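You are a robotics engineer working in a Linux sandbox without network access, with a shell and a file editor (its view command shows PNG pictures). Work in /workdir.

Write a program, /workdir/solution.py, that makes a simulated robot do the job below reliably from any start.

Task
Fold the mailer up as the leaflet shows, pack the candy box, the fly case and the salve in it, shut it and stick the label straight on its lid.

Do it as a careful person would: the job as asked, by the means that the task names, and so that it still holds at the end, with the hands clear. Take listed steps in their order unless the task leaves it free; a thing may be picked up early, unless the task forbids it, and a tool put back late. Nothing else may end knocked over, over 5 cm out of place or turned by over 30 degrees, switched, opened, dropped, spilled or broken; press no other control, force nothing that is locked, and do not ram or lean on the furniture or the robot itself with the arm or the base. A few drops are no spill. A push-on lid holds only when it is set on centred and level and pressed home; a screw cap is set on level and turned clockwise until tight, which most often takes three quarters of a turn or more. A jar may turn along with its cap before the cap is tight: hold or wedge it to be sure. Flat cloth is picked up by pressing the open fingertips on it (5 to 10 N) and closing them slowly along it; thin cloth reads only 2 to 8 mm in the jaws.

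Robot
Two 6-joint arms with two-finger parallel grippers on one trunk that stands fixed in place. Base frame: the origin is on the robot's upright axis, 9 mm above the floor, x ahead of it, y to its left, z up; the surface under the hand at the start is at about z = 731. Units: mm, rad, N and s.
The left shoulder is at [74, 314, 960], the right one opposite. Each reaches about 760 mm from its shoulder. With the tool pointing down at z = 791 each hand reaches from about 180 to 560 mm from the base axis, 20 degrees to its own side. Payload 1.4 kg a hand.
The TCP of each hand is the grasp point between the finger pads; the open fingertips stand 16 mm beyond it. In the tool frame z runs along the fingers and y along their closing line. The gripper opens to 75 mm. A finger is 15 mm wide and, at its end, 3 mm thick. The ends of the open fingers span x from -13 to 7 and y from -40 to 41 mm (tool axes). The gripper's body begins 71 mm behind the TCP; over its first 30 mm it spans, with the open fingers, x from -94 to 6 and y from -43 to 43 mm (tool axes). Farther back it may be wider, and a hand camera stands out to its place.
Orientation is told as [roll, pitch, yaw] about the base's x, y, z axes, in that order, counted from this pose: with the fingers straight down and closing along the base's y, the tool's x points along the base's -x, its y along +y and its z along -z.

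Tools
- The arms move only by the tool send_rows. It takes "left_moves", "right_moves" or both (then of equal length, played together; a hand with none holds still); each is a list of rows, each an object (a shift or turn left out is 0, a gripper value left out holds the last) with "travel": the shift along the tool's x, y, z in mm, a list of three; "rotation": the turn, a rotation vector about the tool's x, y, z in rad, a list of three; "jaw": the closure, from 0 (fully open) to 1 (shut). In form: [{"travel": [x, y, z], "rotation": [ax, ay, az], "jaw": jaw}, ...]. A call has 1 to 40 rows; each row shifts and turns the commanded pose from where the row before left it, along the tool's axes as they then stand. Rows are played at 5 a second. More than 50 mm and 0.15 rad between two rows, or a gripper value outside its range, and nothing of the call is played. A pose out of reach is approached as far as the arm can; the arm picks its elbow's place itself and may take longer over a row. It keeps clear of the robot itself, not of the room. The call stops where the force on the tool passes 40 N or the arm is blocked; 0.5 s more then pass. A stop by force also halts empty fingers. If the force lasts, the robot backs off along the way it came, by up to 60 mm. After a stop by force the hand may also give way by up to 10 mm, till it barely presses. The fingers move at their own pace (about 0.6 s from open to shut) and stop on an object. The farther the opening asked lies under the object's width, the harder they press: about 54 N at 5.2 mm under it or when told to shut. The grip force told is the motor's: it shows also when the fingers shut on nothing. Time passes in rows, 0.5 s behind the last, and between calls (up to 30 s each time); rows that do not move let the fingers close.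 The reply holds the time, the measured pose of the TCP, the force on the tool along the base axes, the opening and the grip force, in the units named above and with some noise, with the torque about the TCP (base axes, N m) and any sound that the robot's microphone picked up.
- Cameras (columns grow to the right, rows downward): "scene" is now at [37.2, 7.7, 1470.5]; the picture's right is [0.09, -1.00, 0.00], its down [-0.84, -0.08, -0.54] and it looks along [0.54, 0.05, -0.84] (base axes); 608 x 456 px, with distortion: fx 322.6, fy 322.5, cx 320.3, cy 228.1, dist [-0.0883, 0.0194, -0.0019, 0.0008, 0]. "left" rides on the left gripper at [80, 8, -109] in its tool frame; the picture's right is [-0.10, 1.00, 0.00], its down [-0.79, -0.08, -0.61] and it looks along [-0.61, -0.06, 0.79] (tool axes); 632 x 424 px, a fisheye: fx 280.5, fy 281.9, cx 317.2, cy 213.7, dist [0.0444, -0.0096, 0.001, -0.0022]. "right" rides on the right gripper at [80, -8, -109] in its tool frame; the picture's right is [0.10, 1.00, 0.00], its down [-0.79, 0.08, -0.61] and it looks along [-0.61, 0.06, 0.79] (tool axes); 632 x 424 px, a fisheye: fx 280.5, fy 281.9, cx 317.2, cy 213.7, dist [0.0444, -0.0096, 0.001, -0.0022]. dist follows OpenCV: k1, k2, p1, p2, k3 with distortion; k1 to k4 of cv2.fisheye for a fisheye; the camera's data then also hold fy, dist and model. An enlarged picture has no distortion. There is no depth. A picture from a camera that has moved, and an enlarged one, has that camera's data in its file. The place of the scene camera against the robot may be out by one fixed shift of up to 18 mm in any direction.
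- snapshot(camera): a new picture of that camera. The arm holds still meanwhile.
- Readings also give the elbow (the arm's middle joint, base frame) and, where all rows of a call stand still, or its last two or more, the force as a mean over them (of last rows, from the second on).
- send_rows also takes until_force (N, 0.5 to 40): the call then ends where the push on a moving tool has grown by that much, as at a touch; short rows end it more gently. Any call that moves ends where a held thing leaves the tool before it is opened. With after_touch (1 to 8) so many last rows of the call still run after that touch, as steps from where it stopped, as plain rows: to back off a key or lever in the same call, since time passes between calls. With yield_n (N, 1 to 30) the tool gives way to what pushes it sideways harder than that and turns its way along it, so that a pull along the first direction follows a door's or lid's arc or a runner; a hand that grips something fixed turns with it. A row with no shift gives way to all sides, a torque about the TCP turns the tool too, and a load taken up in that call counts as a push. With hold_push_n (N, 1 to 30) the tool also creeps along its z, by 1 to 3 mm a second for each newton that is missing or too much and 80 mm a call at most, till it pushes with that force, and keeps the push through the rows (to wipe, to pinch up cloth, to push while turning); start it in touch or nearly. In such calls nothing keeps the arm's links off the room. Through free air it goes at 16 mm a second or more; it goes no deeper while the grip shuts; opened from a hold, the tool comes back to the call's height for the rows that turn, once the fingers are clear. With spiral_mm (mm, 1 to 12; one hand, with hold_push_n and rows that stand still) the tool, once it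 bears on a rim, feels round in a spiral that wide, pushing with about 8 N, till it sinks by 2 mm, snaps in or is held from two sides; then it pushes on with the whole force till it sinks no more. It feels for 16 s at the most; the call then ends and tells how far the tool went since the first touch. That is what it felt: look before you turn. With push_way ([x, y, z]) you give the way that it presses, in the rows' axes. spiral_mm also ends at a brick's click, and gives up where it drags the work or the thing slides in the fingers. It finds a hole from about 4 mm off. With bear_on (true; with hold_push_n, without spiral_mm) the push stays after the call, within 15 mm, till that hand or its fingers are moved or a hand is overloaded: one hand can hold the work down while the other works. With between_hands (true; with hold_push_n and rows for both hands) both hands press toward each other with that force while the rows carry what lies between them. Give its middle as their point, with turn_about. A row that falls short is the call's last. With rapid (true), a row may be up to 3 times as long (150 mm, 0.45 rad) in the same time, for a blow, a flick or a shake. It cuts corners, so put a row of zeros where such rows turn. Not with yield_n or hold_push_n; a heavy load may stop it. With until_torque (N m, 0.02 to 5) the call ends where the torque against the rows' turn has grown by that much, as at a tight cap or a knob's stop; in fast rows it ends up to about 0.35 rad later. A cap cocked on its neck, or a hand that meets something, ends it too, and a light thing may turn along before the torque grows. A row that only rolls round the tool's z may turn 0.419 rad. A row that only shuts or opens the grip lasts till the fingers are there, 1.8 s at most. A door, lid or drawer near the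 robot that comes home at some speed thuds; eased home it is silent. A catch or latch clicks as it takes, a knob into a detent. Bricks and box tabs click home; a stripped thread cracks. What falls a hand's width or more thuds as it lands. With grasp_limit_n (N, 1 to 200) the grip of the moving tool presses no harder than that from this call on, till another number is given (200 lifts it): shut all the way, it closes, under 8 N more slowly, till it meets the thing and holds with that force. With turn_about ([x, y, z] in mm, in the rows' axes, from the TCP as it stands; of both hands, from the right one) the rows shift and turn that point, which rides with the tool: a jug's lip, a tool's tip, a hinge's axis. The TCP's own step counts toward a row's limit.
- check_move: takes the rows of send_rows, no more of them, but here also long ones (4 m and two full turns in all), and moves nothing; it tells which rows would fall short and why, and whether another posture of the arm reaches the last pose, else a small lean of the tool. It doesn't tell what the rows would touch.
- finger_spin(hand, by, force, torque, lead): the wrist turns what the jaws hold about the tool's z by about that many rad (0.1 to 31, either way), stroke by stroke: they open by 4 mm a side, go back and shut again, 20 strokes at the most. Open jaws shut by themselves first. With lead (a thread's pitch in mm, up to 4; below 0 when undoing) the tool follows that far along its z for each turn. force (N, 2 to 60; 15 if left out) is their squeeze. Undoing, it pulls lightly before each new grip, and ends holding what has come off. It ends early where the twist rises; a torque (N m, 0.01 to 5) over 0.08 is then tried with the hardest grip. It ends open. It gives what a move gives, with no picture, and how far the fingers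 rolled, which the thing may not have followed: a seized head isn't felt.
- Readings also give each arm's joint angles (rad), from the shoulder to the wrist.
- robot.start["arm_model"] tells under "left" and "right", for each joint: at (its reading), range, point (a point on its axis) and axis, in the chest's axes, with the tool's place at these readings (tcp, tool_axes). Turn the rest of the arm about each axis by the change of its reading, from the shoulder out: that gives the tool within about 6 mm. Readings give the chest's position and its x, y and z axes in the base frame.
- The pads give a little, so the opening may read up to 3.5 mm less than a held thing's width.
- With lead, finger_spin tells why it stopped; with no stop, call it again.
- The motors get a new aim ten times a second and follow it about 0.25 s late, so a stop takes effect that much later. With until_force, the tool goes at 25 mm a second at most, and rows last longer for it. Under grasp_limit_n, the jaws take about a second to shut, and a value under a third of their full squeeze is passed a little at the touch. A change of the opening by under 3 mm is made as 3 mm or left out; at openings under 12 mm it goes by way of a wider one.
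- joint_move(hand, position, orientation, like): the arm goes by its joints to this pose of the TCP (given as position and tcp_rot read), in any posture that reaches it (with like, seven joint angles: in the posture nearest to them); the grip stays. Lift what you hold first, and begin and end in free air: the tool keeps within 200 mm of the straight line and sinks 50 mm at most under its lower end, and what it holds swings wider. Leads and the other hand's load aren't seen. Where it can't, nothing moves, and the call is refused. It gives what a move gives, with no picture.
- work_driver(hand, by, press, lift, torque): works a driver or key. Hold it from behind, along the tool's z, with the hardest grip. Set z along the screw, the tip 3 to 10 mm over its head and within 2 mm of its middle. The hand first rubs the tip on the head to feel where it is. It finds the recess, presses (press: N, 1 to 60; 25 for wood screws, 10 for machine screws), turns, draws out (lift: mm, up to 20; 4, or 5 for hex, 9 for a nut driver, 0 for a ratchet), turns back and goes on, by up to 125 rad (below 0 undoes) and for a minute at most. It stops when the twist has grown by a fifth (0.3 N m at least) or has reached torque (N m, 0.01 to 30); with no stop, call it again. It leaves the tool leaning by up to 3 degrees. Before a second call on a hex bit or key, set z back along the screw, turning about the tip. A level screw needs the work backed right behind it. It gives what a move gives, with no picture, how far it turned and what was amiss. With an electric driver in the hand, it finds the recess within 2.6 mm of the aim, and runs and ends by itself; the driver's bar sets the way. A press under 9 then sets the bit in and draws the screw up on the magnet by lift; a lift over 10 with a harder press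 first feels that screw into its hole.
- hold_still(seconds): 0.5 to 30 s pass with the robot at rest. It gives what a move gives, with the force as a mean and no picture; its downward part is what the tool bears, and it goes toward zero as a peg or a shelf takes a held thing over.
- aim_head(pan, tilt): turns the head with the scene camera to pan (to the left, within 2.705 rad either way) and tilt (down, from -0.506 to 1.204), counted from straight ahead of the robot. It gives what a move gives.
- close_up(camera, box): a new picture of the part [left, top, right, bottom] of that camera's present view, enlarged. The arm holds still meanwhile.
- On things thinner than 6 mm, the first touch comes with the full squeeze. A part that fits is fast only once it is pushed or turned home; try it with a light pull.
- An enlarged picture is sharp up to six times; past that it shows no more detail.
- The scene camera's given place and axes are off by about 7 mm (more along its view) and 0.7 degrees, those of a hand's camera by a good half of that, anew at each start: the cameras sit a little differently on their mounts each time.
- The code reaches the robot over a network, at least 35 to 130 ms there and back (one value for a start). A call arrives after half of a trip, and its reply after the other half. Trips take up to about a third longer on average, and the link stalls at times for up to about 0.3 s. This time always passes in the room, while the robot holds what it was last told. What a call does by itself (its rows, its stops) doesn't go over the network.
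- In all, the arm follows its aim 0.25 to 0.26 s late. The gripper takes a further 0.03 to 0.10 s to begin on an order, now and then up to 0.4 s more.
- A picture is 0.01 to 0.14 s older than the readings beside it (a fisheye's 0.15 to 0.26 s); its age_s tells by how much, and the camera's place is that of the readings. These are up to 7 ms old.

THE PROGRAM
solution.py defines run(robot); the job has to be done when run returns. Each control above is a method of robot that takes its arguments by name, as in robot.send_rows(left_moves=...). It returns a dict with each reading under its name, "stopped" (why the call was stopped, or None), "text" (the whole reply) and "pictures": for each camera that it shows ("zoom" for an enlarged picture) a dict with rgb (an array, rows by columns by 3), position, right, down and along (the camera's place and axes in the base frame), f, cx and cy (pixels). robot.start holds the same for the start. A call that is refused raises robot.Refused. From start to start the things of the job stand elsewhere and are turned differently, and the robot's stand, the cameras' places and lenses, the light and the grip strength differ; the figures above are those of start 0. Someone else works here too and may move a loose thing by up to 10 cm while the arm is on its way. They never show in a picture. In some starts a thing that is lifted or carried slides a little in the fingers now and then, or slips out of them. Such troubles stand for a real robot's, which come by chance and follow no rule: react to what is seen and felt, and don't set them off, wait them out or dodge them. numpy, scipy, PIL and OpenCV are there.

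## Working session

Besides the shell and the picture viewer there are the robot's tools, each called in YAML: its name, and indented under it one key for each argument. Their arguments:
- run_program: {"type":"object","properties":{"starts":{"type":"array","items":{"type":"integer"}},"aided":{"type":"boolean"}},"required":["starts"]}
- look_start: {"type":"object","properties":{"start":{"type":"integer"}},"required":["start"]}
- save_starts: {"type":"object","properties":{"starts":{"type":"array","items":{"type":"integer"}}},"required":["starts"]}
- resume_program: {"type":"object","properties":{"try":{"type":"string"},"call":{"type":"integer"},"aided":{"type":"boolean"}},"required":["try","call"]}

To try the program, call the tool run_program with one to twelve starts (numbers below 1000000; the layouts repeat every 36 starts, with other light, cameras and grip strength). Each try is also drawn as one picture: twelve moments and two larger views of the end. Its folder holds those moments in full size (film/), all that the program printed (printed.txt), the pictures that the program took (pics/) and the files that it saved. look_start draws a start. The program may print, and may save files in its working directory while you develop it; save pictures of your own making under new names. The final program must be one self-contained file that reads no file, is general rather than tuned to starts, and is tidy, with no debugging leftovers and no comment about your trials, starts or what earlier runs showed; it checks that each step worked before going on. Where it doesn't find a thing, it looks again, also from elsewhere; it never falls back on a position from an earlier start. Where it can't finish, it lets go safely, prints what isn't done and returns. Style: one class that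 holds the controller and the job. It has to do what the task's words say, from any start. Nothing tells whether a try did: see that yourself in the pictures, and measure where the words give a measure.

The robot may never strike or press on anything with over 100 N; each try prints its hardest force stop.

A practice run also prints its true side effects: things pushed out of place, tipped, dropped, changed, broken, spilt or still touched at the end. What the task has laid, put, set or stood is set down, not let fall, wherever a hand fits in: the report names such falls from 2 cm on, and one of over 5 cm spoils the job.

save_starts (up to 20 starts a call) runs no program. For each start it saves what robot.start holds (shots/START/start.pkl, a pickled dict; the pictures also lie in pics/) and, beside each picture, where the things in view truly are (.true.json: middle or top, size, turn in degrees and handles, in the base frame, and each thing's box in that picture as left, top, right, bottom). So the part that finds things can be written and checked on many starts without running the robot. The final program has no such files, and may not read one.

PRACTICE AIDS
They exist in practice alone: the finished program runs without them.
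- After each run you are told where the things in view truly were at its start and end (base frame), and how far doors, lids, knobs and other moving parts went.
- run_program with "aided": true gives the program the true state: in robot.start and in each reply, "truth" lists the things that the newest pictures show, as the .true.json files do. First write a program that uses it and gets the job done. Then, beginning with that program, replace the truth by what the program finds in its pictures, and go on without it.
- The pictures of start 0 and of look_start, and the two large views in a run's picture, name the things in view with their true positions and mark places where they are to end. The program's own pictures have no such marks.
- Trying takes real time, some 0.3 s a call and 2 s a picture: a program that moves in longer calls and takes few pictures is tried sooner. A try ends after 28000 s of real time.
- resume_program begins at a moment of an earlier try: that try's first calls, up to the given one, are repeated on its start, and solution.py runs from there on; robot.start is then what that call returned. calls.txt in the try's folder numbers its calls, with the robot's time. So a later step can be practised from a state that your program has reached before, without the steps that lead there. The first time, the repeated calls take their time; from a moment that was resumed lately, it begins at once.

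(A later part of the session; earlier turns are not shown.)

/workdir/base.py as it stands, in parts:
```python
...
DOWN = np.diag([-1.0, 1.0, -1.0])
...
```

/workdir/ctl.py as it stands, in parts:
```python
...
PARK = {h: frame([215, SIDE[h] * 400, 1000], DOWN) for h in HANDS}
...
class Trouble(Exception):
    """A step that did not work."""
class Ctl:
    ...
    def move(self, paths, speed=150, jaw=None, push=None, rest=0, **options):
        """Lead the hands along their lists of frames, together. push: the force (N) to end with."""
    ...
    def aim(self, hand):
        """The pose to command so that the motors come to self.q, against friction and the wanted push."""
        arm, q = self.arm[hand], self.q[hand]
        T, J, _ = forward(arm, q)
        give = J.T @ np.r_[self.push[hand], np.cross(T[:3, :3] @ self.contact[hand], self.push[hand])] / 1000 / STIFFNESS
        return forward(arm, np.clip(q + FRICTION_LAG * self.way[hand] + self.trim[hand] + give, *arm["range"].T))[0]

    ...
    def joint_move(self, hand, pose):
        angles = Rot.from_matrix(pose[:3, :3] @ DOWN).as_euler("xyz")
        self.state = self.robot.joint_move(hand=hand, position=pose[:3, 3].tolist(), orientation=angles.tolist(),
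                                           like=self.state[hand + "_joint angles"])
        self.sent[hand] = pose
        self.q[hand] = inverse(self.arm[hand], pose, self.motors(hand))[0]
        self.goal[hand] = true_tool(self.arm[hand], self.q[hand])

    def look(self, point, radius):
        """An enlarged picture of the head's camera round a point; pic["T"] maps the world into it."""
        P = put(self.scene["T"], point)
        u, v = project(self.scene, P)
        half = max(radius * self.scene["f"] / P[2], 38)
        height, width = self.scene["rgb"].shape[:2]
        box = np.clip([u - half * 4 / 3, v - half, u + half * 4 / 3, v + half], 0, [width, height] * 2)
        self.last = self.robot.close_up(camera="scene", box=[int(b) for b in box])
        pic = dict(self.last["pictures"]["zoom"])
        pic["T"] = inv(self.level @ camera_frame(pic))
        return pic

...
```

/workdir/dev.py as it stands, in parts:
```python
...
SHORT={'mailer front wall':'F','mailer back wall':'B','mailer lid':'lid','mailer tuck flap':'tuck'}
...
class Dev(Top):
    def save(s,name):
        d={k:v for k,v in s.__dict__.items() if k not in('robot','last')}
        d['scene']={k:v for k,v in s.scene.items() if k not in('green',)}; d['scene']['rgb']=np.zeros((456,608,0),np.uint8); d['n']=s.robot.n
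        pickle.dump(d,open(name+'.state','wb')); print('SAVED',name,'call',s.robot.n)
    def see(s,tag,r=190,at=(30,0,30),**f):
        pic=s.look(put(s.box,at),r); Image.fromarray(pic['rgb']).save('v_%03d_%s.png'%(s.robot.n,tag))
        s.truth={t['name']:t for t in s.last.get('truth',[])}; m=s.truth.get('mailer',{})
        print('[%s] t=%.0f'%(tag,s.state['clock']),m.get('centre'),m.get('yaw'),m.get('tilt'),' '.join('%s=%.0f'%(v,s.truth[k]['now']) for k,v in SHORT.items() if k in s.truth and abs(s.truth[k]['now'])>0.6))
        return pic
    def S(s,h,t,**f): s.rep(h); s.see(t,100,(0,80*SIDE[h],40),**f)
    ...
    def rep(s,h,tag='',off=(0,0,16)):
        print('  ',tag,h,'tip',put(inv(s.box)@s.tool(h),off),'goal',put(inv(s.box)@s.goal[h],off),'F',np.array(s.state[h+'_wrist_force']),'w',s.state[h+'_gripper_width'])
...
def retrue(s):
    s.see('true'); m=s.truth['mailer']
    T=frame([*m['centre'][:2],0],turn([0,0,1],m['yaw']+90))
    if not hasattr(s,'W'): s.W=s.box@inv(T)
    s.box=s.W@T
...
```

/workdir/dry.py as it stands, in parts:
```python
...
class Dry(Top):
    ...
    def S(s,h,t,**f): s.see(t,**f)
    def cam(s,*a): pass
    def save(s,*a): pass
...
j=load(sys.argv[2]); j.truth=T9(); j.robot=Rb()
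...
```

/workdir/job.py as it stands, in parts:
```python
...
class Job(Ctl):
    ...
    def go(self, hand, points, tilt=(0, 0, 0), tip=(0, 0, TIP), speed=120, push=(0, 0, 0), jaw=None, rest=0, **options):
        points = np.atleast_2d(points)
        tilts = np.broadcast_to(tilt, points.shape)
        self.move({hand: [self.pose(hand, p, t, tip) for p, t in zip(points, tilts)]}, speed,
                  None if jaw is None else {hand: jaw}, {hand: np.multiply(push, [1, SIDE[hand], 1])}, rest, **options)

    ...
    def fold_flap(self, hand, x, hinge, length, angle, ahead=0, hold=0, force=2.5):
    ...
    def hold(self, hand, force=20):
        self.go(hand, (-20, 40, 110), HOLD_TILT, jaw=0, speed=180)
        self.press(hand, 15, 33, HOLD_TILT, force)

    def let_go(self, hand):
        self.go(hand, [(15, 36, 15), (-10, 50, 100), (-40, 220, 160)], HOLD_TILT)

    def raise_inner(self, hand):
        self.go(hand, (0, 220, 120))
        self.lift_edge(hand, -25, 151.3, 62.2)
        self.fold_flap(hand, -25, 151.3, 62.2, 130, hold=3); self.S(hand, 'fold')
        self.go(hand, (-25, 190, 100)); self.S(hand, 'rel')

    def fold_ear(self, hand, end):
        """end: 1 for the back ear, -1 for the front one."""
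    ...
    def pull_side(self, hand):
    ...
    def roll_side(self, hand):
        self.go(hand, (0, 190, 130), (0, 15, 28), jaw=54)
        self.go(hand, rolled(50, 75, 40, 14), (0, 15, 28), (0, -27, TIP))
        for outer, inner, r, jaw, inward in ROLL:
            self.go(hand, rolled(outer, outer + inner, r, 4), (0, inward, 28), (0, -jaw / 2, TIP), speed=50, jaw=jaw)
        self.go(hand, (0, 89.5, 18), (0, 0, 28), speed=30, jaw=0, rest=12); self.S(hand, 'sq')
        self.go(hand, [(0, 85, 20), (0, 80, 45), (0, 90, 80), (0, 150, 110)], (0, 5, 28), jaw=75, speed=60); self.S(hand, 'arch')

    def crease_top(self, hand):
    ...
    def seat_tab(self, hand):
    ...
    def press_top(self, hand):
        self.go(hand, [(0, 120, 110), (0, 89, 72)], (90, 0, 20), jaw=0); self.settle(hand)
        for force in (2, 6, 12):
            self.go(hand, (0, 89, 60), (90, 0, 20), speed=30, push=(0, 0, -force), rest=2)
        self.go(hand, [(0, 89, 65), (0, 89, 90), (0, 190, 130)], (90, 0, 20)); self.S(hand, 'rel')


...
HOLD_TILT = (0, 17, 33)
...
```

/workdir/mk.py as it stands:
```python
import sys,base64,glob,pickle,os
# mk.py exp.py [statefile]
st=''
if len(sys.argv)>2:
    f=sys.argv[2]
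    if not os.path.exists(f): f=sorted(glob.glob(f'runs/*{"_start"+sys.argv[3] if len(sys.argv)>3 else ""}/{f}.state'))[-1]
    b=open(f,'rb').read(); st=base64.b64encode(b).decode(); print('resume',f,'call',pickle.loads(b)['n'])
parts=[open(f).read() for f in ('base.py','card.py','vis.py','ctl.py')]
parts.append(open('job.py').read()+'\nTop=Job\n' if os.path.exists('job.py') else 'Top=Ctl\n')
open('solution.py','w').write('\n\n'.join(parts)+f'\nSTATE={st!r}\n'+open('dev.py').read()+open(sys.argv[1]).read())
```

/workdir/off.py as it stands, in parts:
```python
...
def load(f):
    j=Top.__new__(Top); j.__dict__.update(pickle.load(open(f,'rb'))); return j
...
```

```bash
cd /workdir && cat vis.py off.py; ls runs | tail -12; sed -n '/^def exp/,$p' runs/058*/solution.py; cat runs/058*/printed.txt | grep -v '^ *$' | cut -c1-220 | head -70
```

```text
HALF_OUTLINE = [(-98.5, 0), (-100.5, 6.5), (-104.5, 10), (-109, 11.3), (-109, 90), (-107, 92), (-105.5, 113),
                (-91.5, 136.5), (-58.5, 136.5), (-55, 133), (-52.5, 135), (-52.5, 151.3), (-48.5, 152), (-45, 213.5),
                (45, 213.5), (48.5, 152), (52.5, 151.3), (52.5, 135), (55, 133), (58.5, 136.5), (91.5, 136.5),
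                (105.5, 113), (107, 92), (111.5, 82.2), (116, 94.5), (124, 106), (133, 115), (146, 125), (156, 130),
                (185.5, 130), (202, 82.2), (209.1, 82.2), (209.5, 76.7), (241, 76.7), (248.5, 75.2), (255, 71),
                (259.3, 64.5), (260.8, 56.7)]
OUTLINE = np.array(HALF_OUTLINE + [(x, -y) for x, y in HALF_OUTLINE[:0:-1]], float)


def along_edges(polygon, spacing=5.0):
    """Points on the longer edges of a clockwise polygon, with their outward normals."""
    points, normals = [], []
    for a, b in zip(polygon, np.roll(polygon, -1, 0)):
        length = np.linalg.norm(b - a)
        n = int((length - 2) / spacing)
        for t in (np.arange(n) + 1) / (n + 1):
            points.append([*(a + t * (b - a)), 0])
            normals.append([(a[1] - b[1]) / length, (b[0] - a[0]) / length, 0])
    return np.array(points), np.array(normals)


def greenness(pic):
    if "green" not in pic:
        rgb = cv2.GaussianBlur(pic["rgb"].astype(np.float32), (0, 0), 0.7)
        pic["green"] = (rgb[..., 1] - rgb[..., 0]) / (rgb[..., 1] + rgb[..., 0] + 20)
    return pic["green"]


def find_edges(pic, T, points, normals, reach):
    """Where green gives way to wood near the projected points: pixels, normals, which were found."""
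    P = put(T, points)
    p = project(pic, P)
    t = unit(project(pic, put(T, points + np.cross(normals, [0, 0, 1]))) - p + 1e-9)
    n = np.c_[t[:, 1], -t[:, 0]]
    n *= np.sign(np.sum(n * (project(pic, put(T, points + normals)) - p), 1))[:, None]
    s = np.arange(-reach - 3, reach + 3.1, 0.5)
    g = sample(greenness(pic), p[:, None] + s[:, None] * n[:, None])
    inside, outside = g[:, :-12], g[:, 12:]
    score = (g[:, 4:-8] - g[:, 8:-4]) * (inside > 0.06) * (outside < -0.025)
    k = np.argmax(score * (1 - 0.3 * np.abs(s[6:-6]) / reach), 1)
    i = np.arange(len(p))
    window = g[i[:, None], k[:, None] + np.arange(13)]
    share = (window - window[:, -1:]) / np.maximum(window[:, :1] - window[:, -1:], 1e-3)
    offset = s[k] + 0.5 * (np.clip(share, 0, 1).sum(1) - 0.5)
    return p + offset[:, None] * n, n, (score[i, k] > 0.05) & (unit(P)[:, 2] > 0.45)


def fit_outline(pic, T, reaches=(25, 15, 8, 4, 3)):
    """The flat blank's frame in the camera's, from a guess T; also how many edge points agree."""
    points, normals = along_edges(OUTLINE)
    points[:, 2] = np.where(np.sum((inv(T)[:3, 3] - points) * normals, 1) > 0, 0.0, 1.5)
    x = np.zeros(6)
    for reach in reaches:
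        q, n, ok = find_edges(pic, small(x) @ T, points, normals, reach)

        def miss(x):
            d = np.sum((project(pic, put(small(x) @ T, points[ok])) - q[ok]) * n[ok], 1)
            return np.r_[d, x[:3] / 15, x[3:] / 0.08]
        fit = least_squares(miss, x, loss="cauchy", f_scale=reach / 4, x_scale=[1, 1, 1, .005, .005, .005])
        x = fit.x
    return small(x) @ T, int(np.sum(np.abs(fit.fun[:-6]) < 1)), int(ok.sum())


def match_outline(pic, T, yaws, span):
    """A rough frame of the flat blank in the plane z = 0 of the frame T, as the camera has it."""
    cell = 5.0
    ticks = np.arange(-span - 300, span + 301, cell)
    x, y = np.meshgrid(ticks, ticks)
    P = put(T, np.dstack([x, y, 0 * x]))
    g = sample(greenness(pic), project(pic, P)) * (unit(P)[..., 2] > 0.5)
    seen = (g > 0.08).astype(np.float32) - (g < -0.04)
    best = (-np.inf, None)
    for yaw in yaws:
        R = turn([0, 0, 1], yaw)
        shape = np.zeros((121, 121), np.float32)
        cv2.fillPoly(shape, [np.round(OUTLINE @ R[:2, :2].T / cell + 60).astype(np.int32)], 1)
        shape = 2 * shape - cv2.dilate(shape, np.ones((13, 13)))
        _, score, _, (i, j) = cv2.minMaxLoc(cv2.matchTemplate(seen, shape, cv2.TM_CCORR))
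        if score > best[0]:
            best = (score, frame([i * cell - span, j * cell - span, 0], R))
    return T @ best[1]
import os,pickle,glob
for f in ('base.py','card.py','vis.py','ctl.py'): exec(open(f).read())
Top=Ctl
if os.path.exists('job.py'): exec(open('job.py').read()); Top=Job
np.set_printoptions(precision=2,suppress=True,linewidth=200)
def load(f):
    j=Top.__new__(Top); j.__dict__.update(pickle.load(open(f,'rb'))); return j
def card_gap(balls,folds,skip=()):
    out={}
    for n,T in panel_frames(folds).items():
        if n in skip: continue
        P=put(inv(T),balls[:,:3]); poly=np.array(PANELS[n][3],np.float32)
        d=np.array([max(0,-cv2.pointPolygonTest(poly,(float(p[0]),float(p[1])),True)) for p in P])
        g=np.hypot(d,P[:,2])-balls[:,3]-1.5; out[n]=(round(g.min()),int(g.argmin()))
    n=min(out,key=out.get); return out[n][0],n,out[n][1]
Q0={'left':np.array([0.3,0.8,1.4,0.9,1.5,0.3]),'right':np.array([0.3,0.8,1.4,0.9,1.5,0.3])}
def balls_at(j,h,p,tilt):
    q,m=j.solve(h,j.pose(h,p,tilt),Q0[h]); b=arm_balls(j.arm[h],q); b[:,:3]=put(inv(j.box),b[:,:3]); return b,m
from scipy.spatial import cKDTree
import itertools
CL={}
def cloud(folds,skip=('base',)):
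    o=[]
    for n,T in panel_frames(folds).items():
        if n in skip: continue
        poly=np.array(PANELS[n][3],np.float32)
        if n not in CL:
            g=[(x,y,0) for x in np.arange(-110,262,6.) for y in np.arange(-216,216,6.) if cv2.pointPolygonTest(poly,(x,y),False)>0]
            for a,b in zip(poly,np.roll(poly,1,0)): g+=[(*p,0) for p in np.linspace(a,b,2+int(np.linalg.norm(a-b)/4))]
            CL[n]=np.array(g)
        o.append(put(T,CL[n]))
    return np.vstack(o)
def tilts(j,h,pts,folds,skip,yaws=range(-30,121,15),ins=(0,10,20,30,40,50),ahs=(0,10,20,30,40),n=6,near=45):
    tree=cKDTree(cloud(folds,skip)); res=[]
    for tilt in itertools.product(yaws,ins,ahs):
        c=[]
        for p in pts:
            b,m=balls_at(j,h,p,tilt); b=b[np.linalg.norm(b[:,:3]-p,axis=1)>near]
            c.append(-99 if m>1 else round(min((tree.query(b[:,:3])[0]-b[:,3]).min(),(b[:,2]-b[:,3]).min())))
        res.append((min(c),tilt,c))
    print(*sorted(res)[::-1][:n],sep='\n'); print()
050_start29
051_start29
052_start29
053_start29
054_start29
055_start29
056_start29
057_start29
058_start29
059_start29
059_start36
059_start45
def exp(j):
    L,R='left','right'
    j.retrue()
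    j.hold(L)
    j.raise_inner(R)
    j.save('a')
    j.retrue()
    j.fold_ear(R,1); j.fold_ear(R,-1)
    j.go(L,(15,33,1.5),HOLD_TILT,push=(0,0,-12))
    j.pull_side(R)
    j.save('b')
    j.retrue()
    j.roll_side(R)
    j.save('c')
    j.retrue()
    j.crease_top(R)
    j.save('d')
    j.retrue()
    j.hold(L,8)
    j.seat_tab(R)
    j.let_go(L)
    j.retrue()
    j.press_top(R)
    j.move(PARK,220); j.see('done')
    j.save('e')
[true] t=512 [429.0, -1.0, 734.0] -89.0 0 Lfe=89 Lo=90 Lt=87 Li=92 Rfe=-7
   down right tip [ -32.4 -227.6    0.2] goal [ -25.  -220.    -0.5] F [ 0.6 -1.5  6.1] w 0.0
   edge right tip [ -35.7 -215.7   -0.4] goal [ -25.  -216.5   -0.5] F [-4.  -7.7  2.7] w 0.0
   up right tip [ -32.8 -199.1   42.5] goal [ -25.  -195.8   47.9] F [ 0.5 -5.9  1.6] w 0.0
[up] t=529 [431.0, 0.0, 734.0] -90.0 0 F=88 B=88 Lfe=89 Lo=90 Lt=87 Li=92 Rfe=-7 Rt=20 Ri=24
    right tip [ -23.9 -167.1   48.6] goal [ -25.  -125.    41.1] F [ -1.3 -13.3   4.9] w 0.0
[fold] t=538 [435.0, 3.0, 734.0] -87.0 0 F=88 B=88 Lfe=89 Lo=90 Lt=87 Li=92 Rfe=-7 Rt=20 Ri=66
    right tip [ -34.6 -199.    94.5] goal [ -25. -190.  100.] F [ 1.7  1.1 -2.1] w 0.0
[rel] t=539 [435.0, 3.0, 734.0] -87.0 0 F=88 B=88 lid=-1 Lfe=89 Lo=90 Lt=87 Li=92 Rfe=-8 Ri=34
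SAVED a call 387
[true] t=539 [435.0, 3.0, 734.0] -87.0 0 F=88 B=88 lid=-1 Lfe=89 Lo=90 Lt=87 Li=92 Rfe=-8 Ri=34
0:1.0N:11 20:2.4N:12 40:5.0N:-9 60:2.8N:-14 60:0.0N:-1 83:1.5N:-11 106:0.1N:7 129:1.1N:1 152:1.2N:2 152:1.5N:1     right tip [ 28.9 -57.2  19.3] goal [ 31.2 -62.   20. ] F [-1.9 -1.   1.3] w 0.0
[ear] t=559 [435.0, 3.0, 734.0] -87.0 0 F=88 B=89 Lfe=89 Lo=90 Lt=87 Li=92 Rfe=-8 Rbe=34 Rw=-1
    right tip [  -7.7 -129.2   66.9] goal [  -0. -125.   75.] F [ 2.2  1.4 -3.1] w 0.0
[rel] t=561 [435.0, 3.0, 734.0] -87.0 0 F=88 B=89 Lfe=89 Lo=90 Lt=87 Li=92 Rfe=-8 Rbe=34 Ri=34
0:1.0N:3 20:1.3N:5 40:1.8N:12 60:3.0N:1 60:3.1N:-3 83:1.5N:3 106:1.9N:0 129:1.9N:-4 152:1.4N:2 152:1.6N:2     right tip [-34.  -67.   15.9] goal [-31.2 -62.   20. ] F [ 3.8 -0.9 -1. ] w 0.0
[ear] t=577 [435.0, 3.0, 734.0] -87.0 0 F=88 B=89 Lfe=89 Lo=90 Lt=87 Li=92 Rfe=166 Rbe=34 Rt=7
    right tip [  -5.9 -138.4   89.5] goal [  -0. -135.   95.] F [ 5.2  1.5 -0.1] w 0.0
[rel] t=580 [435.0, 3.0, 734.0] -87.0 0 F=88 B=89 Lfe=89 Lo=90 Lt=87 Li=92 Rfe=98 Rbe=34 Ri=34 Rw=-1
19:3.0N:-11 38:0.0N:3 56:0.9N:1 75:1.0N:-2 94:0.6N:-1 94:0.6N:-3     right tip [ -7.2 -87.9  94.2] goal [  0.  -89.   99.8] F [-1.3 -1.8  0.9] w 0.0
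[pull] t=596 [435.0, 3.0, 734.0] -87.0 0 F=88 B=88 lid=-2 Lfe=89 Lo=90 Lt=87 Li=92 Rfe=98 Rbe=34 Rw=-1
SAVED b call 432
[true] t=601 [435.0, 3.0, 734.0] -87.0 0 F=88 B=88 lid=-2 Lfe=89 Lo=90 Lt=87 Li=92 Ri=27 Rw=-1
    right tip [ -9.2 -90.3  16.3] goal [  0.  -89.5  18. ] F [1.5 1.1 5.6] w 2.2
[sq] t=615 [435.0, 3.0, 734.0] -87.0 0 F=89 B=88 Lfe=89 Lo=90 Lt=87 Li=92 Rfe=92 Rbe=34 Rt=5
    right tip [  -5.3 -151.1  105.2] goal [   0. -150.  110.] F [ 3.6  2.8 -0.3] w 74.9
[arch] t=619 [435.0, 3.0, 734.0] -87.0 0 F=89 B=88 lid=-2 Lfe=89 Lo=90 Lt=87 Li=92 Rfe=92 Ri=27 Rw=-1
SAVED c call 447
[true] t=619 [435.0, 3.0, 734.0] -87.0 0 F=89 B=88 lid=-2 Lfe=89 Lo=90 Lt=87 Li=92 Rfe=92 Ri=27 Rw=-1
    right tip [-24.6 -84.8  45.1] goal [  0.  -88.9  62.8] F [-3.3 -2.2  0.8] w 0.0
[up] t=629 [435.0, 3.0, 734.0] -87.0 0 F=89 B=88 Lfe=89 Lo=90 Lt=87 Li=92 Rfe=118 Rbe=34 Rt=5
    right tip [-52.6 -94.6   9.8] goal [ -0. -89.  60.] F [-1.  -2.4  0.1] w 0.0
[top] t=643 [396.0, 2.0, 734.0] -107.0 0 F=89 B=89 lid=-1 Li=92 Rfe=98 Rbe=34 Rt=5 Ri=27 Rw=-1
    right tip [  -7.  -152.7  104.3] goal [   0. -150.  110.] F [ 2.8  2.8 -1.2] w 0.0
[rel] t=646 [406.0, -7.0, 734.0] -99.0 0 B=89 lid=-1 tuck=1 Rfe=98 Rbe=34 Rt=5 Ri=27 Rw=-1
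SAVED d call 462
[true] t=646 [406.0, -7.0, 734.0] -99.0 0 B=89 lid=-1 tuck=1 Rfe=98 Rbe=34 Rt=5 Ri=27 Rw=-1
    right tip [  -7.4 -104.6   38.8] goal [   0. -100.   44.] F [-1.6 -1.4  2.7] w 74.9
[by] t=655 [408.0, -8.0, 734.0] -97.0 0 F=89 B=88 Lfe=89 Lo=90 Lt=87 Li=92 Rfe=97 Rbe=34 Rt=5
    right tip [ -8.6 -49.9  50.5] goal [ -0. -56.  53.] F [-4.2 -3.5  0.4] w 74.9
[up] t=657 [408.0, -8.0, 734.0] -97.0 0 F=89 B=88 lid=-2 Lfe=89 Lo=90 Lt=87 Li=92 Rfe=105 Rbe=34
    right tip [ -6.3 -67.5  49.7] goal [ -0.  -64.5  55.2] F [ 1.2  0.6 -1. ] w 60.1
[z50] t=659 [408.0, -8.0, 734.0] -97.0 0 F=89 B=88 Lfe=89 Lo=90 Lt=87 Li=92 Rfe=98 Rbe=34 Rw=-2
    right tip [ -7.2 -75.5  47.2] goal [ -0.  -71.3  53. ] F [ 1.9  2.4 -1.4] w 46.1
[z49] t=660 [408.0, -8.0, 734.0] -97.0 0 F=89 B=88 Lfe=89 Lo=90 Lt=87 Li=92 Rfe=98 Rbe=34 Rw=-2
    right tip [ -8.2 -76.   31.7] goal [ -0.  -71.1  37. ] F [-1.9 -2.1  0.7] w 46.1
[z35] t=661 [409.0, -8.0, 734.0] -97.0 0 F=89 B=88 Lfe=89 Lo=90 Lt=87 Li=92 Rfe=98 Rbe=34 Rt=5
    right tip [ -8.9 -82.   19.2] goal [ -0. -76.  25.] F [-0.9 -2.5  0.6] w 36.0
[z25] t=662 [409.0, -8.0, 734.0] -97.0 0 F=89 B=88 Lfe=89 Lo=90 Lt=87 Li=92 Rfe=98 Rbe=34 Rt=5
    right tip [ -8.7 -86.8  13.2] goal [ -0. -82.  18.] F [-0.4  0.1  1.2] w 24.1
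[z18] t=663 [409.0, -8.0, 734.0] -97.0 0 F=89 B=88 Lfe=89 Lo=90 Lt=87 Li=92 Rfe=98 Rbe=34 Rt=5
    right tip [ -6.9 -93.   16.7] goal [  0. -90.  22.] F [ 3.1  1.3 -0.9] w 2.9
[sq] t=667 [409.0, -8.0, 734.0] -97.0 0 F=89 B=88 Lfe=89 Lo=90 Lt=87 Li=92 Rfe=89 Rbe=34 Rt=5
    right tip [ -5.7 -91.   14.4] goal [  0. -90.  12.] F [-1.3 -0.4 10.6] w 2.9
[dn] t=668 [409.0, -8.0, 734.0] -97.0 0 F=91 B=88 Lfe=90 Lo=90 Lt=87 Li=92 Rfe=89 Rbe=34 Rt=5
    right tip [ -4.9 -91.7  13.7] goal [  0. -90.  12.] F [-0.5 -0.4 12.5] w 2.9
[dn] t=670 [409.0, -8.0, 734.0] -97.0 0 F=91 B=88 Lfe=90 Lo=90 Lt=87 Li=92 Rfe=89 Rbe=34 Rt=5
    right tip [ -3.9 -90.8  12.7] goal [  0. -90.  12.] F [ 1.6  0.3 14. ] w 2.9
[dn] t=672 [409.0, -8.0, 734.0] -97.0 0 F=91 B=88 Lfe=90 Lo=90 Lt=87 Li=92 Rfe=89 Rbe=34 Rt=5
    right tip [  -5.5 -123.4  104.9] goal [   0. -120.  110.] F [ 2.4  3.4 -1.5] w 49.3
[away] t=676 [409.0, -8.0, 734.0] -97.0 0 F=91 B=88 lid=-2 Lfe=90 Lo=90 Lt=87 Li=92 Rfe=89 Rbe=34 Rw=-2
[true] t=680 [409.0, -8.0, 734.0] -98.0 0 F=91 B=88 lid=-2 tuck=-1 Rfe=89 Rbe=34 Rt=5 Ri=27 Rw=-2
    right tip [  -3.3 -192.8  127.9] goal [  -0. -190.  130.] F [ 3.3  3.4 -0.2] w 0.0
[rel] t=693 [408.0, -8.0, 734.0] -98.0 0 Lfe=90 Lo=90 Lt=87 Rfe=87 Rbe=34 Rt=5 Ri=27 Rw=-2
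[done] t=697 [408.0, -8.0, 734.0] -98.0 0 Lfe=90 Lt=87 Rfe=87 Rbe=34 Rt=5 Ri=27 Rw=-2
SAVED e call 506
```

```bash
cd /workdir && for r in 026 027 029 031 041; do echo "#### $r"; sed -n '/^def exp/,$p' runs/${r}_start29/solution.py; done
```

```text
#### 026
def exp(j):
    L,R='left','right'
    j.find_blank(); j.retrue()
    for h in HANDS: j.calibrate(h)
    j.save('cal')
    j.slide(np.array([440+38.6,0]),-heading(j.box)); print(j.box[:3,3],heading(j.box)); j.see('slid')
    j.save('a')
    j.press(R,0,0,(60,40,5))
    j.go(L,(0,220,120))
    j.lift_edge(L,-25,151.3,62.2); j.see('rel')
    j.fold_flap(L,-25,151.3,62.2,130,hold=3); j.see('fold')
    j.go(L,(-25,190,100)); j.see('rel')
    j.save('b')
#### 027
def exp(j):
    L,R='left','right'
    j.go(R,(0,0,30),(60,40,5))
    j.press(R,-72,0,(80,40,5))
    g=np.array([-15,161,33.])
    j.go(L,[g+(10,5,55),g],[(0,0,0),(0,0,-8)],jaw=60)
    j.go(L,g,(0,0,-8),jaw=0,rest=3); j.rep(L,'pinch'); j.see('pinch')
    an=steps(0,55,8)
    j.sweep(L,lambda a: put(across(-51.5,-a),g),an,[(0,0,a-8) for a in an],force=4,speed=60,rest=15); j.rep(L,'F'); j.rep(R); j.see('F')
    j.go(L,put(across(-51.5,-25),g),(0,0,17),speed=60)
    j.go(R,[(-72,0,4),(-60,0,60)],(80,40,5),speed=60)
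    j.go(L,[g+(0,0,10),g],[(0,0,0),(0,0,-8)],speed=60); j.see('down')
    j.go(L,g,(0,0,-8),jaw=50)
    g=np.array([-20,161,33.])
    j.go(L,g,(0,0,50))
    j.press(R,72,0,(90,40,10))
    j.go(L,g,(0,0,50),jaw=0,rest=3); j.see('pinch')
    an=steps(0,48,8)
    j.sweep(L,lambda a: put(across(51.5,-a),g),an,[(0,0,50-a) for a in an],force=4,speed=60,rest=15); j.rep(L,'B'); j.rep(R); j.see('B')
    j.go(L,put(across(51.5,-22),g),(0,0,28),speed=60)
    j.go(R,[(72,0,4),(40,0,70)],(90,40,10),speed=60)
    j.go(L,[g+(0,0,10),g],[(0,0,43),(0,0,50)],speed=60); j.see('down')
    j.go(L,g,(0,0,50),jaw=60)
    j.go(L,g+(-20,10,70),(0,0,20)); j.see('rel')
    j.save('a')
#### 029
def exp(j):
    L,R='left','right'
    j.go(R,(-115,80,90),(90,30,15))
    H=(25,25,8)
    j.go(L,(10,20,100),H,jaw=0)
    j.press(L,28,0,H); j.see('hold',F=25,B=20,Li=74)
    tilt=(90,25,15); Y=62
    def wall(a):
        o,z=polar(51.5,a,57.5,8); o2,z2=polar(51.5,a,44,5); t=np.clip((a-55)/25,0,1)
        return (1-t)*np.array([-o,Y,max(z-12,9)])+t*np.array([-o2,Y,z2])
    def way(a): return (np.sin(np.radians(max(a,55))),0,np.cos(np.radians(max(a,55))))
    j.go(R,[(-120,Y,30),(-118,Y,9)],tilt)
    j.bend(R,wall,steps(20,80),tilt,way=way); j.see('F80',F=80)
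    j.bend(R,wall,steps(80,150),tilt,way=way,force=5); j.wait(5); j.see('F150',F=150)
    j.go(R,[wall(a) for a in steps(150,60)]+[(-95,Y,100)],tilt); j.see('rel',F=88)
    j.best(L,4,(15,30),(0,15))
    j.save('a')
    j.retrue()
    j.go(L,(25,0,20),H); H=(5,8,26)
    j.press(L,0,20,H)
    def lid(a): return put(across(51.5,a),(228,55,-22))
    def tl(a): return (0,45,np.interp(a,[20,60,140],[32,28,0]))
    j.go(R,[(60,140,150),lid(20)+(0,45,60),lid(17)+(0,45,0),lid(17)],tl(20)); j.see('under')
    an=steps(17,84)
    j.bend(R,lid,an,[tl(a) for a in an],force=1.5,most=4); j.wait(3); j.see('B1',B=80)
    an=steps(84,40)
    j.sweep(R,lid,an,[tl(a) for a in an]); j.see('rel',B=45)
    j.best(L,3,(-15,0,15,30),(0,25,50))
    g=np.array([-15,165,33.])
    j.go(L,[(0,20,10),(-10,50,100)],H)
    j.retrue()
    j.go(L,[g+(-15,15,60),g],(0,15,20),jaw=50)
    j.go(L,g,(0,15,20),jaw=0,rest=3)
    an=steps(40,142)
    j.bend(R,lid,an,[tl(a) for a in an],force=1.5,most=4); j.wait(5); j.see('B2',B=138,lid=8)
    an=steps(142,70)
    j.sweep(R,lid,an,[tl(a) for a in an],speed=120); j.see('rel',B=82)
    j.go(R,lid(70)+(0,90,0),tl(70))
    j.save('b')
#### 031
def exp(j):
    L,R='left','right'
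    def tl(a): return (0,45,np.interp(a,[20,60,140],[32,28,0]))
    def lid(a,x=228,y=55): return put(across(51.5,a),(x,y,-np.interp(a,[20,120],[20,6])))
    j.go(R,lid(68),tl(68))
    an=steps(68,138)
    j.bend(R,lid,an,[tl(a) for a in an],force=1,most=2); j.see('B2',120,F=85,B=132,lid=6,Li=75)
    xs=np.array([190,160,130,112,100]); t2=(0,30,5)
    j.go(R,[lid(134,x,50) for x in xs],t2,speed=50,push=[(0,0,-320/(x-51.5)) for x in xs]); j.rep(R); j.see('slid',120,B=132,lid=0)
    j.bend(R,lambda a: lid(a,100,50),[142,152],t2,force=7,most=14,way=lambda a:(-0.3,0,-1)); j.wait(6); j.see('B3',120,B=145)
    j.go(R,[lid(134,x,50) for x in (100,130,170,228)],t2,speed=80); j.see('back',120,B=130)
    an=steps(134,78)
    j.sweep(R,lid,an,[tl(a) for a in an],speed=120); j.see('rel',120,B=86,lid=0)
    j.go(R,[lid(78)+(0,60,0),(0,110,180)],tl(78))
    j.go(L,(-15,165,33),(0,15,20),jaw=50); j.go(L,(-30,180,100),(0,15,20))
    j.retrue()
    H=(0,14,33)
    j.go(R,(-20,40,110),H)
    j.press(R,15,33,H)
    j.save('a')
    def arc(e,r=37):
        c,s=np.cos(np.radians(e)),np.sin(np.radians(e))
        return np.array([53-r*s+5*c,90+r*c+10*max(s,0),np.interp(e,[20,70],[11,20])])
    def way(e): return (arc(e+1)-arc(e))*(1,1,0)
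    def tb(e): return (120,np.interp(e,[0,90],[35,25]),np.interp(e,[0,90],[27,22]))
    j.go(L,[(20,170,100),(72,160,75),(82,128,11)],tb(0),jaw=0); j.see('behind',130)
    an=[0,20,40,60]
    j.bend(L,arc,an,[tb(e) for e in an],force=1,most=5); j.see('b60',130,Lbe=60)
    an=steps(60,152,24)
    j.bend(L,arc,an,[tb(e) for e in an],force=1.5,most=4); j.wait(4); j.see('b150',130,Lbe=150)
    j.go(L,[(6,75,24),(-2,110,30),(0,125,75)],tb(90)); j.see('rel',130,Lbe=88)
    tf=(90,32,20); arcf=lambda e: arc(e)*(-1,1,1)
    def tf(e): return (90,32,np.interp(e,[50,110],[20,3]))
    j.go(L,[(-90,150,75),(-75,128,11)],tf(0)); j.see('behind',130)
    an=[0,20,40,60]
    j.bend(L,arcf,an,[tf(e) for e in an],force=1,most=5); j.see('f60',130,Lfe=60)
    an=steps(60,152,24)
    j.bend(L,arcf,an,[tf(e) for e in an],force=1.5,most=4); j.wait(4); j.see('f150',130,Lfe=150)
    j.go(L,[(-6,75,24),(0,75,80),(0,135,95)],tf(150)); j.see('rel',130,Lfe=88)
    j.save('b')
#### 041
def exp(j):
    L,R='left','right'
    S=lambda t,**f: (j.rep(L),j.see(t,110,(0,70,40),**f))
    def chain(lo,ab,r,off=0):
        lo,ab=np.radians([lo,ab])
        return np.array([0,93.3+62*np.cos(lo)+r*np.cos(ab)+off*np.sin(ab),62*np.sin(lo)+r*np.sin(ab)-off*np.cos(ab)])
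    def lid(a): return put(across(51.5,a),(236,58,-6))
    t=(0,45,24)
    j.go(L,[lid(68)+(-30,100,10),lid(68)+(0,45,0),lid(68)],t,jaw=0); S('behind',F=77,B=77,Lfe=90,Lbe=90,Lo=52,Li=25)
    j.go(L,[lid(80),lid(94)],t,speed=60,push=(-0.7,0,0)); S('B',B=92)
    j.go(L,[lid(78),lid(78)+(0,50,0),(-40,150,170)],t,speed=100); S('rel',B=84)
    t=(90,35,20)
    j.go(L,[(-80,80,100),(-76,72,42)],t); S('front')
    j.go(L,(-53,72,42),t,speed=40,push=(2,0,0)); S('F',F=92)
    j.go(L,[(-72,72,42),(-80,100,130)],t); S('rel',F=84)
    j.go(L,(0,190,130),(0,15,28),jaw=54)
    j.save('a')
    j.go(L,chain(50,75,40,14),(0,15,28),(0,-27,16),jaw=54)
    for lo,ga,r,w,ti in [(60,35,38,54,15),(80,45,38,54,15),(92,55,40,54,15),(92,80,43,54,15),(92,100,45,54,15),(92,120,46,48,10),(91,135,46,40,5),(90,150,46,30,0)]:
        j.go(L,chain(lo,lo+ga,r,4),(0,ti,28),(0,-w/2,16),speed=50,jaw=w)
    S('rolled',Lo=90,Li=120,Lt=30)
    j.save('b')
    j.go(L,(0,89.5,12),(0,0,28),speed=30,jaw=22,push=(0,0,-4),rest=3); S('down')
    for w in (14,10,0):
        j.go(L,(0,89.5,10),(0,0,28),speed=30,jaw=w,push=(0,0,-4),rest=8); S('sq%d'%w)
    j.cam(L,'c')
    j.go(L,(0,89.5,18),(0,0,28),jaw=35,rest=3); S('open'); j.cam(L,'c')
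    j.save('c')
```

```bash
cd /workdir && nproc && python3 - <<'E'
import json,glob
d=json.load(open(glob.glob('shots/29/pics/*scene*.true.json')[0]))
d=d if isinstance(d,list) else d.get('things',d)
for t in d:
    print({k:v for k,v in t.items() if k not in('box',)})
E
python3 - <<'E'
import re
s=open('/workdir/ctl.py').read()
s=s.replace('''    def look(self, point, radius):''','''    def anchor(self, hand):
        """A stop leaves the commanded pose unknown; in free air, a move by the joints fixes it again."""
        pose = self.aim(hand)
        angles = Rot.from_matrix(pose[:3, :3] @ DOWN).as_euler("xyz")
        self.state = self.robot.joint_move(hand=hand, position=pose[:3, 3].tolist(), orientation=angles.tolist(),
                                           like=self.state[hand + "_joint angles"])
        self.sent[hand] = pose

    def look(self, point, radius):''')
open('/workdir/ctl.py','w').write(s)
s=open('/workdir/job.py').read()
s=s.replace('''        self.fold_flap(hand, -25, 151.3, 62.2, 130, hold=3); self.S(hand, 'fold')
        self.go(hand, (-25, 190, 100)); self.S(hand, 'rel')''','''        self.fold_flap(hand, -10, 151.3, 62.2, 130, 24, hold=3); self.S(hand, 'fold')
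        self.go(hand, (-25, 190, 100), (0, 0, 24)); self.S(hand, 'rel')''')
open('/workdir/job.py','w').write(s)
E
cat >> dev.py <<'E'
def need(s,name,lo,hi=999):
    for k,v in SHORT.items():
        if v==name and k in s.truth and not lo<=s.truth[k]['now']<=hi: raise Trouble(name+' bad')
Dev.need=need
E
sed -i 's/    def cam(s,\*a): pass/    def cam(s,*a): pass\n    def need(s,*a): pass/' dry.py
cat > e.py <<'E'
def exp(j):
    L,R='left','right'
    j.rep(R); j.rep(L)
    j.anchor(R); j.anchor(L)
    j.rep(R); j.rep(L)
    j.retrue()
    j.hold(L)
    j.raise_inner(R); j.need('Ri',45)
    j.save('a')
    j.retrue()
    j.fold_ear(R,1); j.need('Rbe',78); j.fold_ear(R,-1); j.need('Rfe',78)
    j.go(L,(15,33,1.5),HOLD_TILT,push=(0,0,-12))
    j.pull_side(R)
    j.save('b')
    j.retrue()
    j.roll_side(R); j.need('Rt',25)
    j.anchor(R)
    j.save('c')
    j.retrue()
    j.crease_top(R); j.need('Rt',45)
    j.anchor(R); j.anchor(L)
    j.save('d')
    j.retrue()
    j.hold(L,8)
    j.seat_tab(R)
    j.let_go(L)
    j.retrue()
    j.anchor(R)
    j.press_top(R)
    j.move(PARK,220); j.see('done')
    j.save('e')
E
python3 dry.py e.py runs/054_start29/b.state | head -8; python3 mk.py e.py runs/054_start29/b.state
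```

```text
2
{'name': 'mailer', 'centre': [408.0, -18.0, 734.0], 'size': [186.0, 103.0, 3.0], 'yaw': -73.0, 'tilt': 0, 'foot_top_z': [732.0, 735.0]}
{'name': 'candy box', 'centre': [336.0, 391.0, 741.0], 'size': [80.0, 48.0, 17.0], 'yaw': 1.0, 'tilt': 0, 'foot_top_z': [732.0, 749.0]}
{'name': 'mailer inside', 'top': [412.0, -16.0, 735.0], 'size': [142.0, 76.0], 'yaw': -73.0}
{'name': 'fly case', 'centre': [482.0, 298.0, 741.0], 'size': [95.0, 36.0, 17.0], 'yaw': -116.0, 'tilt': 0, 'foot_top_z': [732.0, 749.0]}
{'name': 'salve', 'centre': [434.0, 437.0, 741.0], 'size': [49.0, 49.0, 17.0], 'yaw': -89.0, 'tilt': 0, 'foot_top_z': [732.0, 749.0]}
{'name': 'label', 'centre': [574.0, -238.0, 807.0], 'size': [60.0, 75.0, 0.0], 'yaw': -118.0, 'tilt': 0, 'foot_top_z': [807.0, 808.0]}
{'name': 'mailer left inner wall', 'centre': [354.0, 161.0, 734.0], 'handles': [[348.0, 181.0, 734.0]], 'moves': 'turns', 'axis': [0.96, 0.29, 0.0], 'pivot': [362.0, 134.0, 734.0], 'now': -0.0, 'shut_open': [90.0, 0.0]}
{'name': 'mailer left wall top', 'centre': [363.0, 131.0, 734.0], 'moves': 'turns', 'axis': [0.96, 0.29, 0.0], 'pivot': [364.0, 127.0, 734.0], 'now': -0.0, 'shut_open': [90.0, 0.0]}
{'name': 'mailer left outer wall', 'centre': [372.0, 100.0, 734.0], 'moves': 'turns', 'axis': [0.96, 0.29, 0.0], 'pivot': [381.0, 72.0, 734.0], 'now': -0.0, 'shut_open': [90.0, 0.0]}
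{'name': 'mailer left front ear', 'centre': [300.0, 67.0, 734.0], 'handles': [[298.0, 84.0, 734.0]], 'moves': 'turns', 'axis': [0.96, 0.29, 0.0], 'pivot': [304.0, 45.0, 734.0], 'now': -0.0, 'shut_open': [90.0, 0.0]}
{'name': 'mailer left back ear', 'centre': [451.0, 113.0, 734.0], 'handles': [[442.0, 128.0, 734.0]], 'moves': 'turns', 'axis': [0.96, 0.29, 0.0], 'pivot': [459.0, 92.0, 734.0], 'now': 0.0, 'shut_open': [90.0, 0.0]}
{'name': 'mailer left lid wing', 'centre': [531.0, 128.0, 734.0], 'handles': [[535.0, 150.0, 734.0]], 'moves': 'turns', 'axis': [0.96, 0.29, 0.0], 'pivot': [535.0, 107.0, 734.0], 'now': 0.0, 'shut_open': [90.0, 0.0]}
{'name': 'mailer right front ear', 'centre': [365.0, -148.0, 734.0], 'handles': [[373.0, -163.0, 734.0]], 'moves': 'turns', 'axis': [-0.96, -0.29, 0.0], 'pivot': [356.0, -127.0, 734.0], 'now': -0.0, 'shut_open': [90.0, 0.0]}
{'name': 'mailer right inner wall', 'centre': [462.0, -196.0, 734.0], 'handles': [[468.0, -216.0, 734.0]], 'moves': 'turns', 'axis': [-0.96, -0.29, 0.0], 'pivot': [454.0, -169.0, 734.0], 'now': -0.0, 'shut_open': [90.0, 0.0]}
{'name': 'mailer right wall top', 'centre': [453.0, -166.0, 734.0], 'moves': 'turns', 'axis': [-0.96, -0.29, 0.0], 'pivot': [452.0, -162.0, 734.0], 'now': -0.0, 'shut_open': [90.0, 0.0]}
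{'name': 'mailer front wall', 'centre': [331.0, -41.0, 734.0], 'moves': 'turns', 'axis': [-0.29, 0.96, 0.0], 'pivot': [359.0, -33.0, 734.0], 'now': 0.0, 'shut_open': [90.0, 0.0]}
[up] (13, 'base', 11, 'z15', 'x-158') (65, 'right inner', 15, 'z67', 'x-131') gap 169
[fold] (13, 'base', 11, 'z15', 'x-158') (65, 'right outer', 11, 'z66', 'x-164') gap 82
[rel] (13, 'base', 11, 'z15', 'x-158') (124, 'right inner', 11, 'z125', 'x-178') gap 157
[ear] (13, 'base', 11, 'z15', 'x-158') (38, 'base', 15, 'z39', 'x-90') gap 37
[rel] (13, 'base', 11, 'z15', 'x-158') (93, 'right outer', 15, 'z94', 'x-122') gap 87
[ear] (13, 'base', 11, 'z15', 'x-158') (42, 'base', 11, 'z43', 'x-82') gap 56
[rel] (13, 'base', 11, 'z15', 'x-158') (117, 'right outer', 11, 'z118', 'x-51') gap 114
[pull] (17, 'base', 11, 'z18', 'x-154') (124, 'base', 11, 'z125', 'x-150') gap 55
resume runs/054_start29/b.state call 372
```

resume_program:
  try: "054_start29"
  call: 372
  aided: true

```text
start 29: the program ran to its end; ended at 698 s after 133 calls; force stops 0; side effects: none; picture: runs/060_start29/film.png
truly, at the start (base frame, mm): mailer middle [408.0, -18.0, 734.0], turned -73.0 degrees; candy box middle [336.0, 391.0, 741.0], turned 1.0 degrees; mailer inside top [412.0, -16.0, 735.0], turned -73.0 degrees; fly case middle [482.0, 298.0, 741.0], turned -116.0 degrees; salve middle [434.0, 437.0, 741.0], turned -89.0 degrees; label middle [574.0, -238.0, 807.0], turned -118.0 degrees; mailer left inner wall middle [354.0, 161.0, 734.0], turned to -0.0 degrees (shut 90.0, open 0.0); mailer left wall top middle [363.0, 131.0, 734.0], turned to -0.0 degrees (shut 90.0, open 0.0); mailer left outer wall middle [372.0, 100.0, 734.0], turned to -0.0 degrees (shut 90.0, open 0.0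); mailer left front ear middle [300.0, 67.0, 734.0], turned to -0.0 degrees (shut 90.0, open 0.0); mailer left back ear middle [451.0, 113.0, 734.0], turned to 0.0 degrees (shut 90.0, open 0.0); mailer left lid wing middle [531.0, 128.0, 734.0], turned to 0.0 degrees (shut 90.0, open 0.0); mailer right front ear middle [365.0, -148.0, 734.0], turned to -0.0 degrees (shut 90.0, open 0.0); mailer right inner wall middle [462.0, -196.0, 734.0], turned to -0.0 degrees (shut 90.0, open 0.0); mailer right wall top middle [453.0, -166.0, 734.0], turned to -0.0 degrees (shut 90.0, open 0.0); mailer front wall middle [331.0, -41.0, 734.0], turned to 0.0 degrees (shut 90.0, open 0.0)
truly, at the end (base frame, mm): mailer middle [432.0, 1.0, 734.0], turned -92.0 degrees; candy box middle [336.0, 391.0, 741.0], turned 1.0 degrees; mailer inside top [436.0, 0.0, 735.0], turned -92.0 degrees; fly case middle [482.0, 298.0, 741.0], turned -116.0 degrees; salve middle [434.0, 437.0, 741.0], turned -89.0 degrees; label middle [574.0, -238.0, 807.0], turned -118.0 degrees; mailer right wall top middle [428.0, -128.0, 782.0], turned to 51.2 degrees (shut 90.0, open 0.0); mailer right inner wall middle [429.0, -99.0, 790.0], turned to 69.3 degrees (shut 90.0, open 0.0); mailer right front ear middle [400.0, -89.0, 761.0], turned to 88.8 degrees (shut 90.0, open 0.0); mailer right outer wall middle [428.0, -111.0, 756.0], turned to 51.3 degrees (shut 90.0, open 0.0); mailer right lid wing middle [485.0, -104.0, 842.0], turned to -1.3 degrees (shut 90.0, open 0.0); mailer left wall top middle [435.0, 91.0, 792.0], turned to 87.2 degrees (shut 90.0, open 0.0); mailer left lid wing middle [491.0, 102.0, 842.0], turned to 0.1 degrees (shut 90.0, open 0.0)
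truly, parts that move: mailer left inner wall turns from 90 (shut) to 0 (open) degrees: -0 at the start, -0 to 92.1 on the way, 92.1 at the end; mailer left wall top turns from 90 (shut) to 0 (open) degrees: -0 at the start, -0 to 87.4 on the way, 87.2 at the end; mailer left outer wall turns from 90 (shut) to 0 (open) degrees: -0 at the start, -0 to 89.5 on the way, 89.5 at the end; mailer left front ear turns from 90 (shut) to 0 (open) degrees: -0 at the start, -0 to 89.4 on the way, 89.4 at the end; mailer left back ear turns from 90 (shut) to 0 (open) degrees: 0 at the start, 0 to 89.4 on the way, 89.4 at the end; mailer left lid wing turns from 90 (shut) to 0 (open) degrees: 0 at the start, 0 to 0.1 on the way, 0.1 at the end; mailer right front ear turns from 90 (shut) to 0 (open) degrees: -0 at the start, -7.1 to 159 on the way, 88.8 at the end; mailer right inner wall turns from 90 (shut) to 0 (open) degrees: -0 at the start, -2.9 to 134 on the way, 69.3 at the end
```

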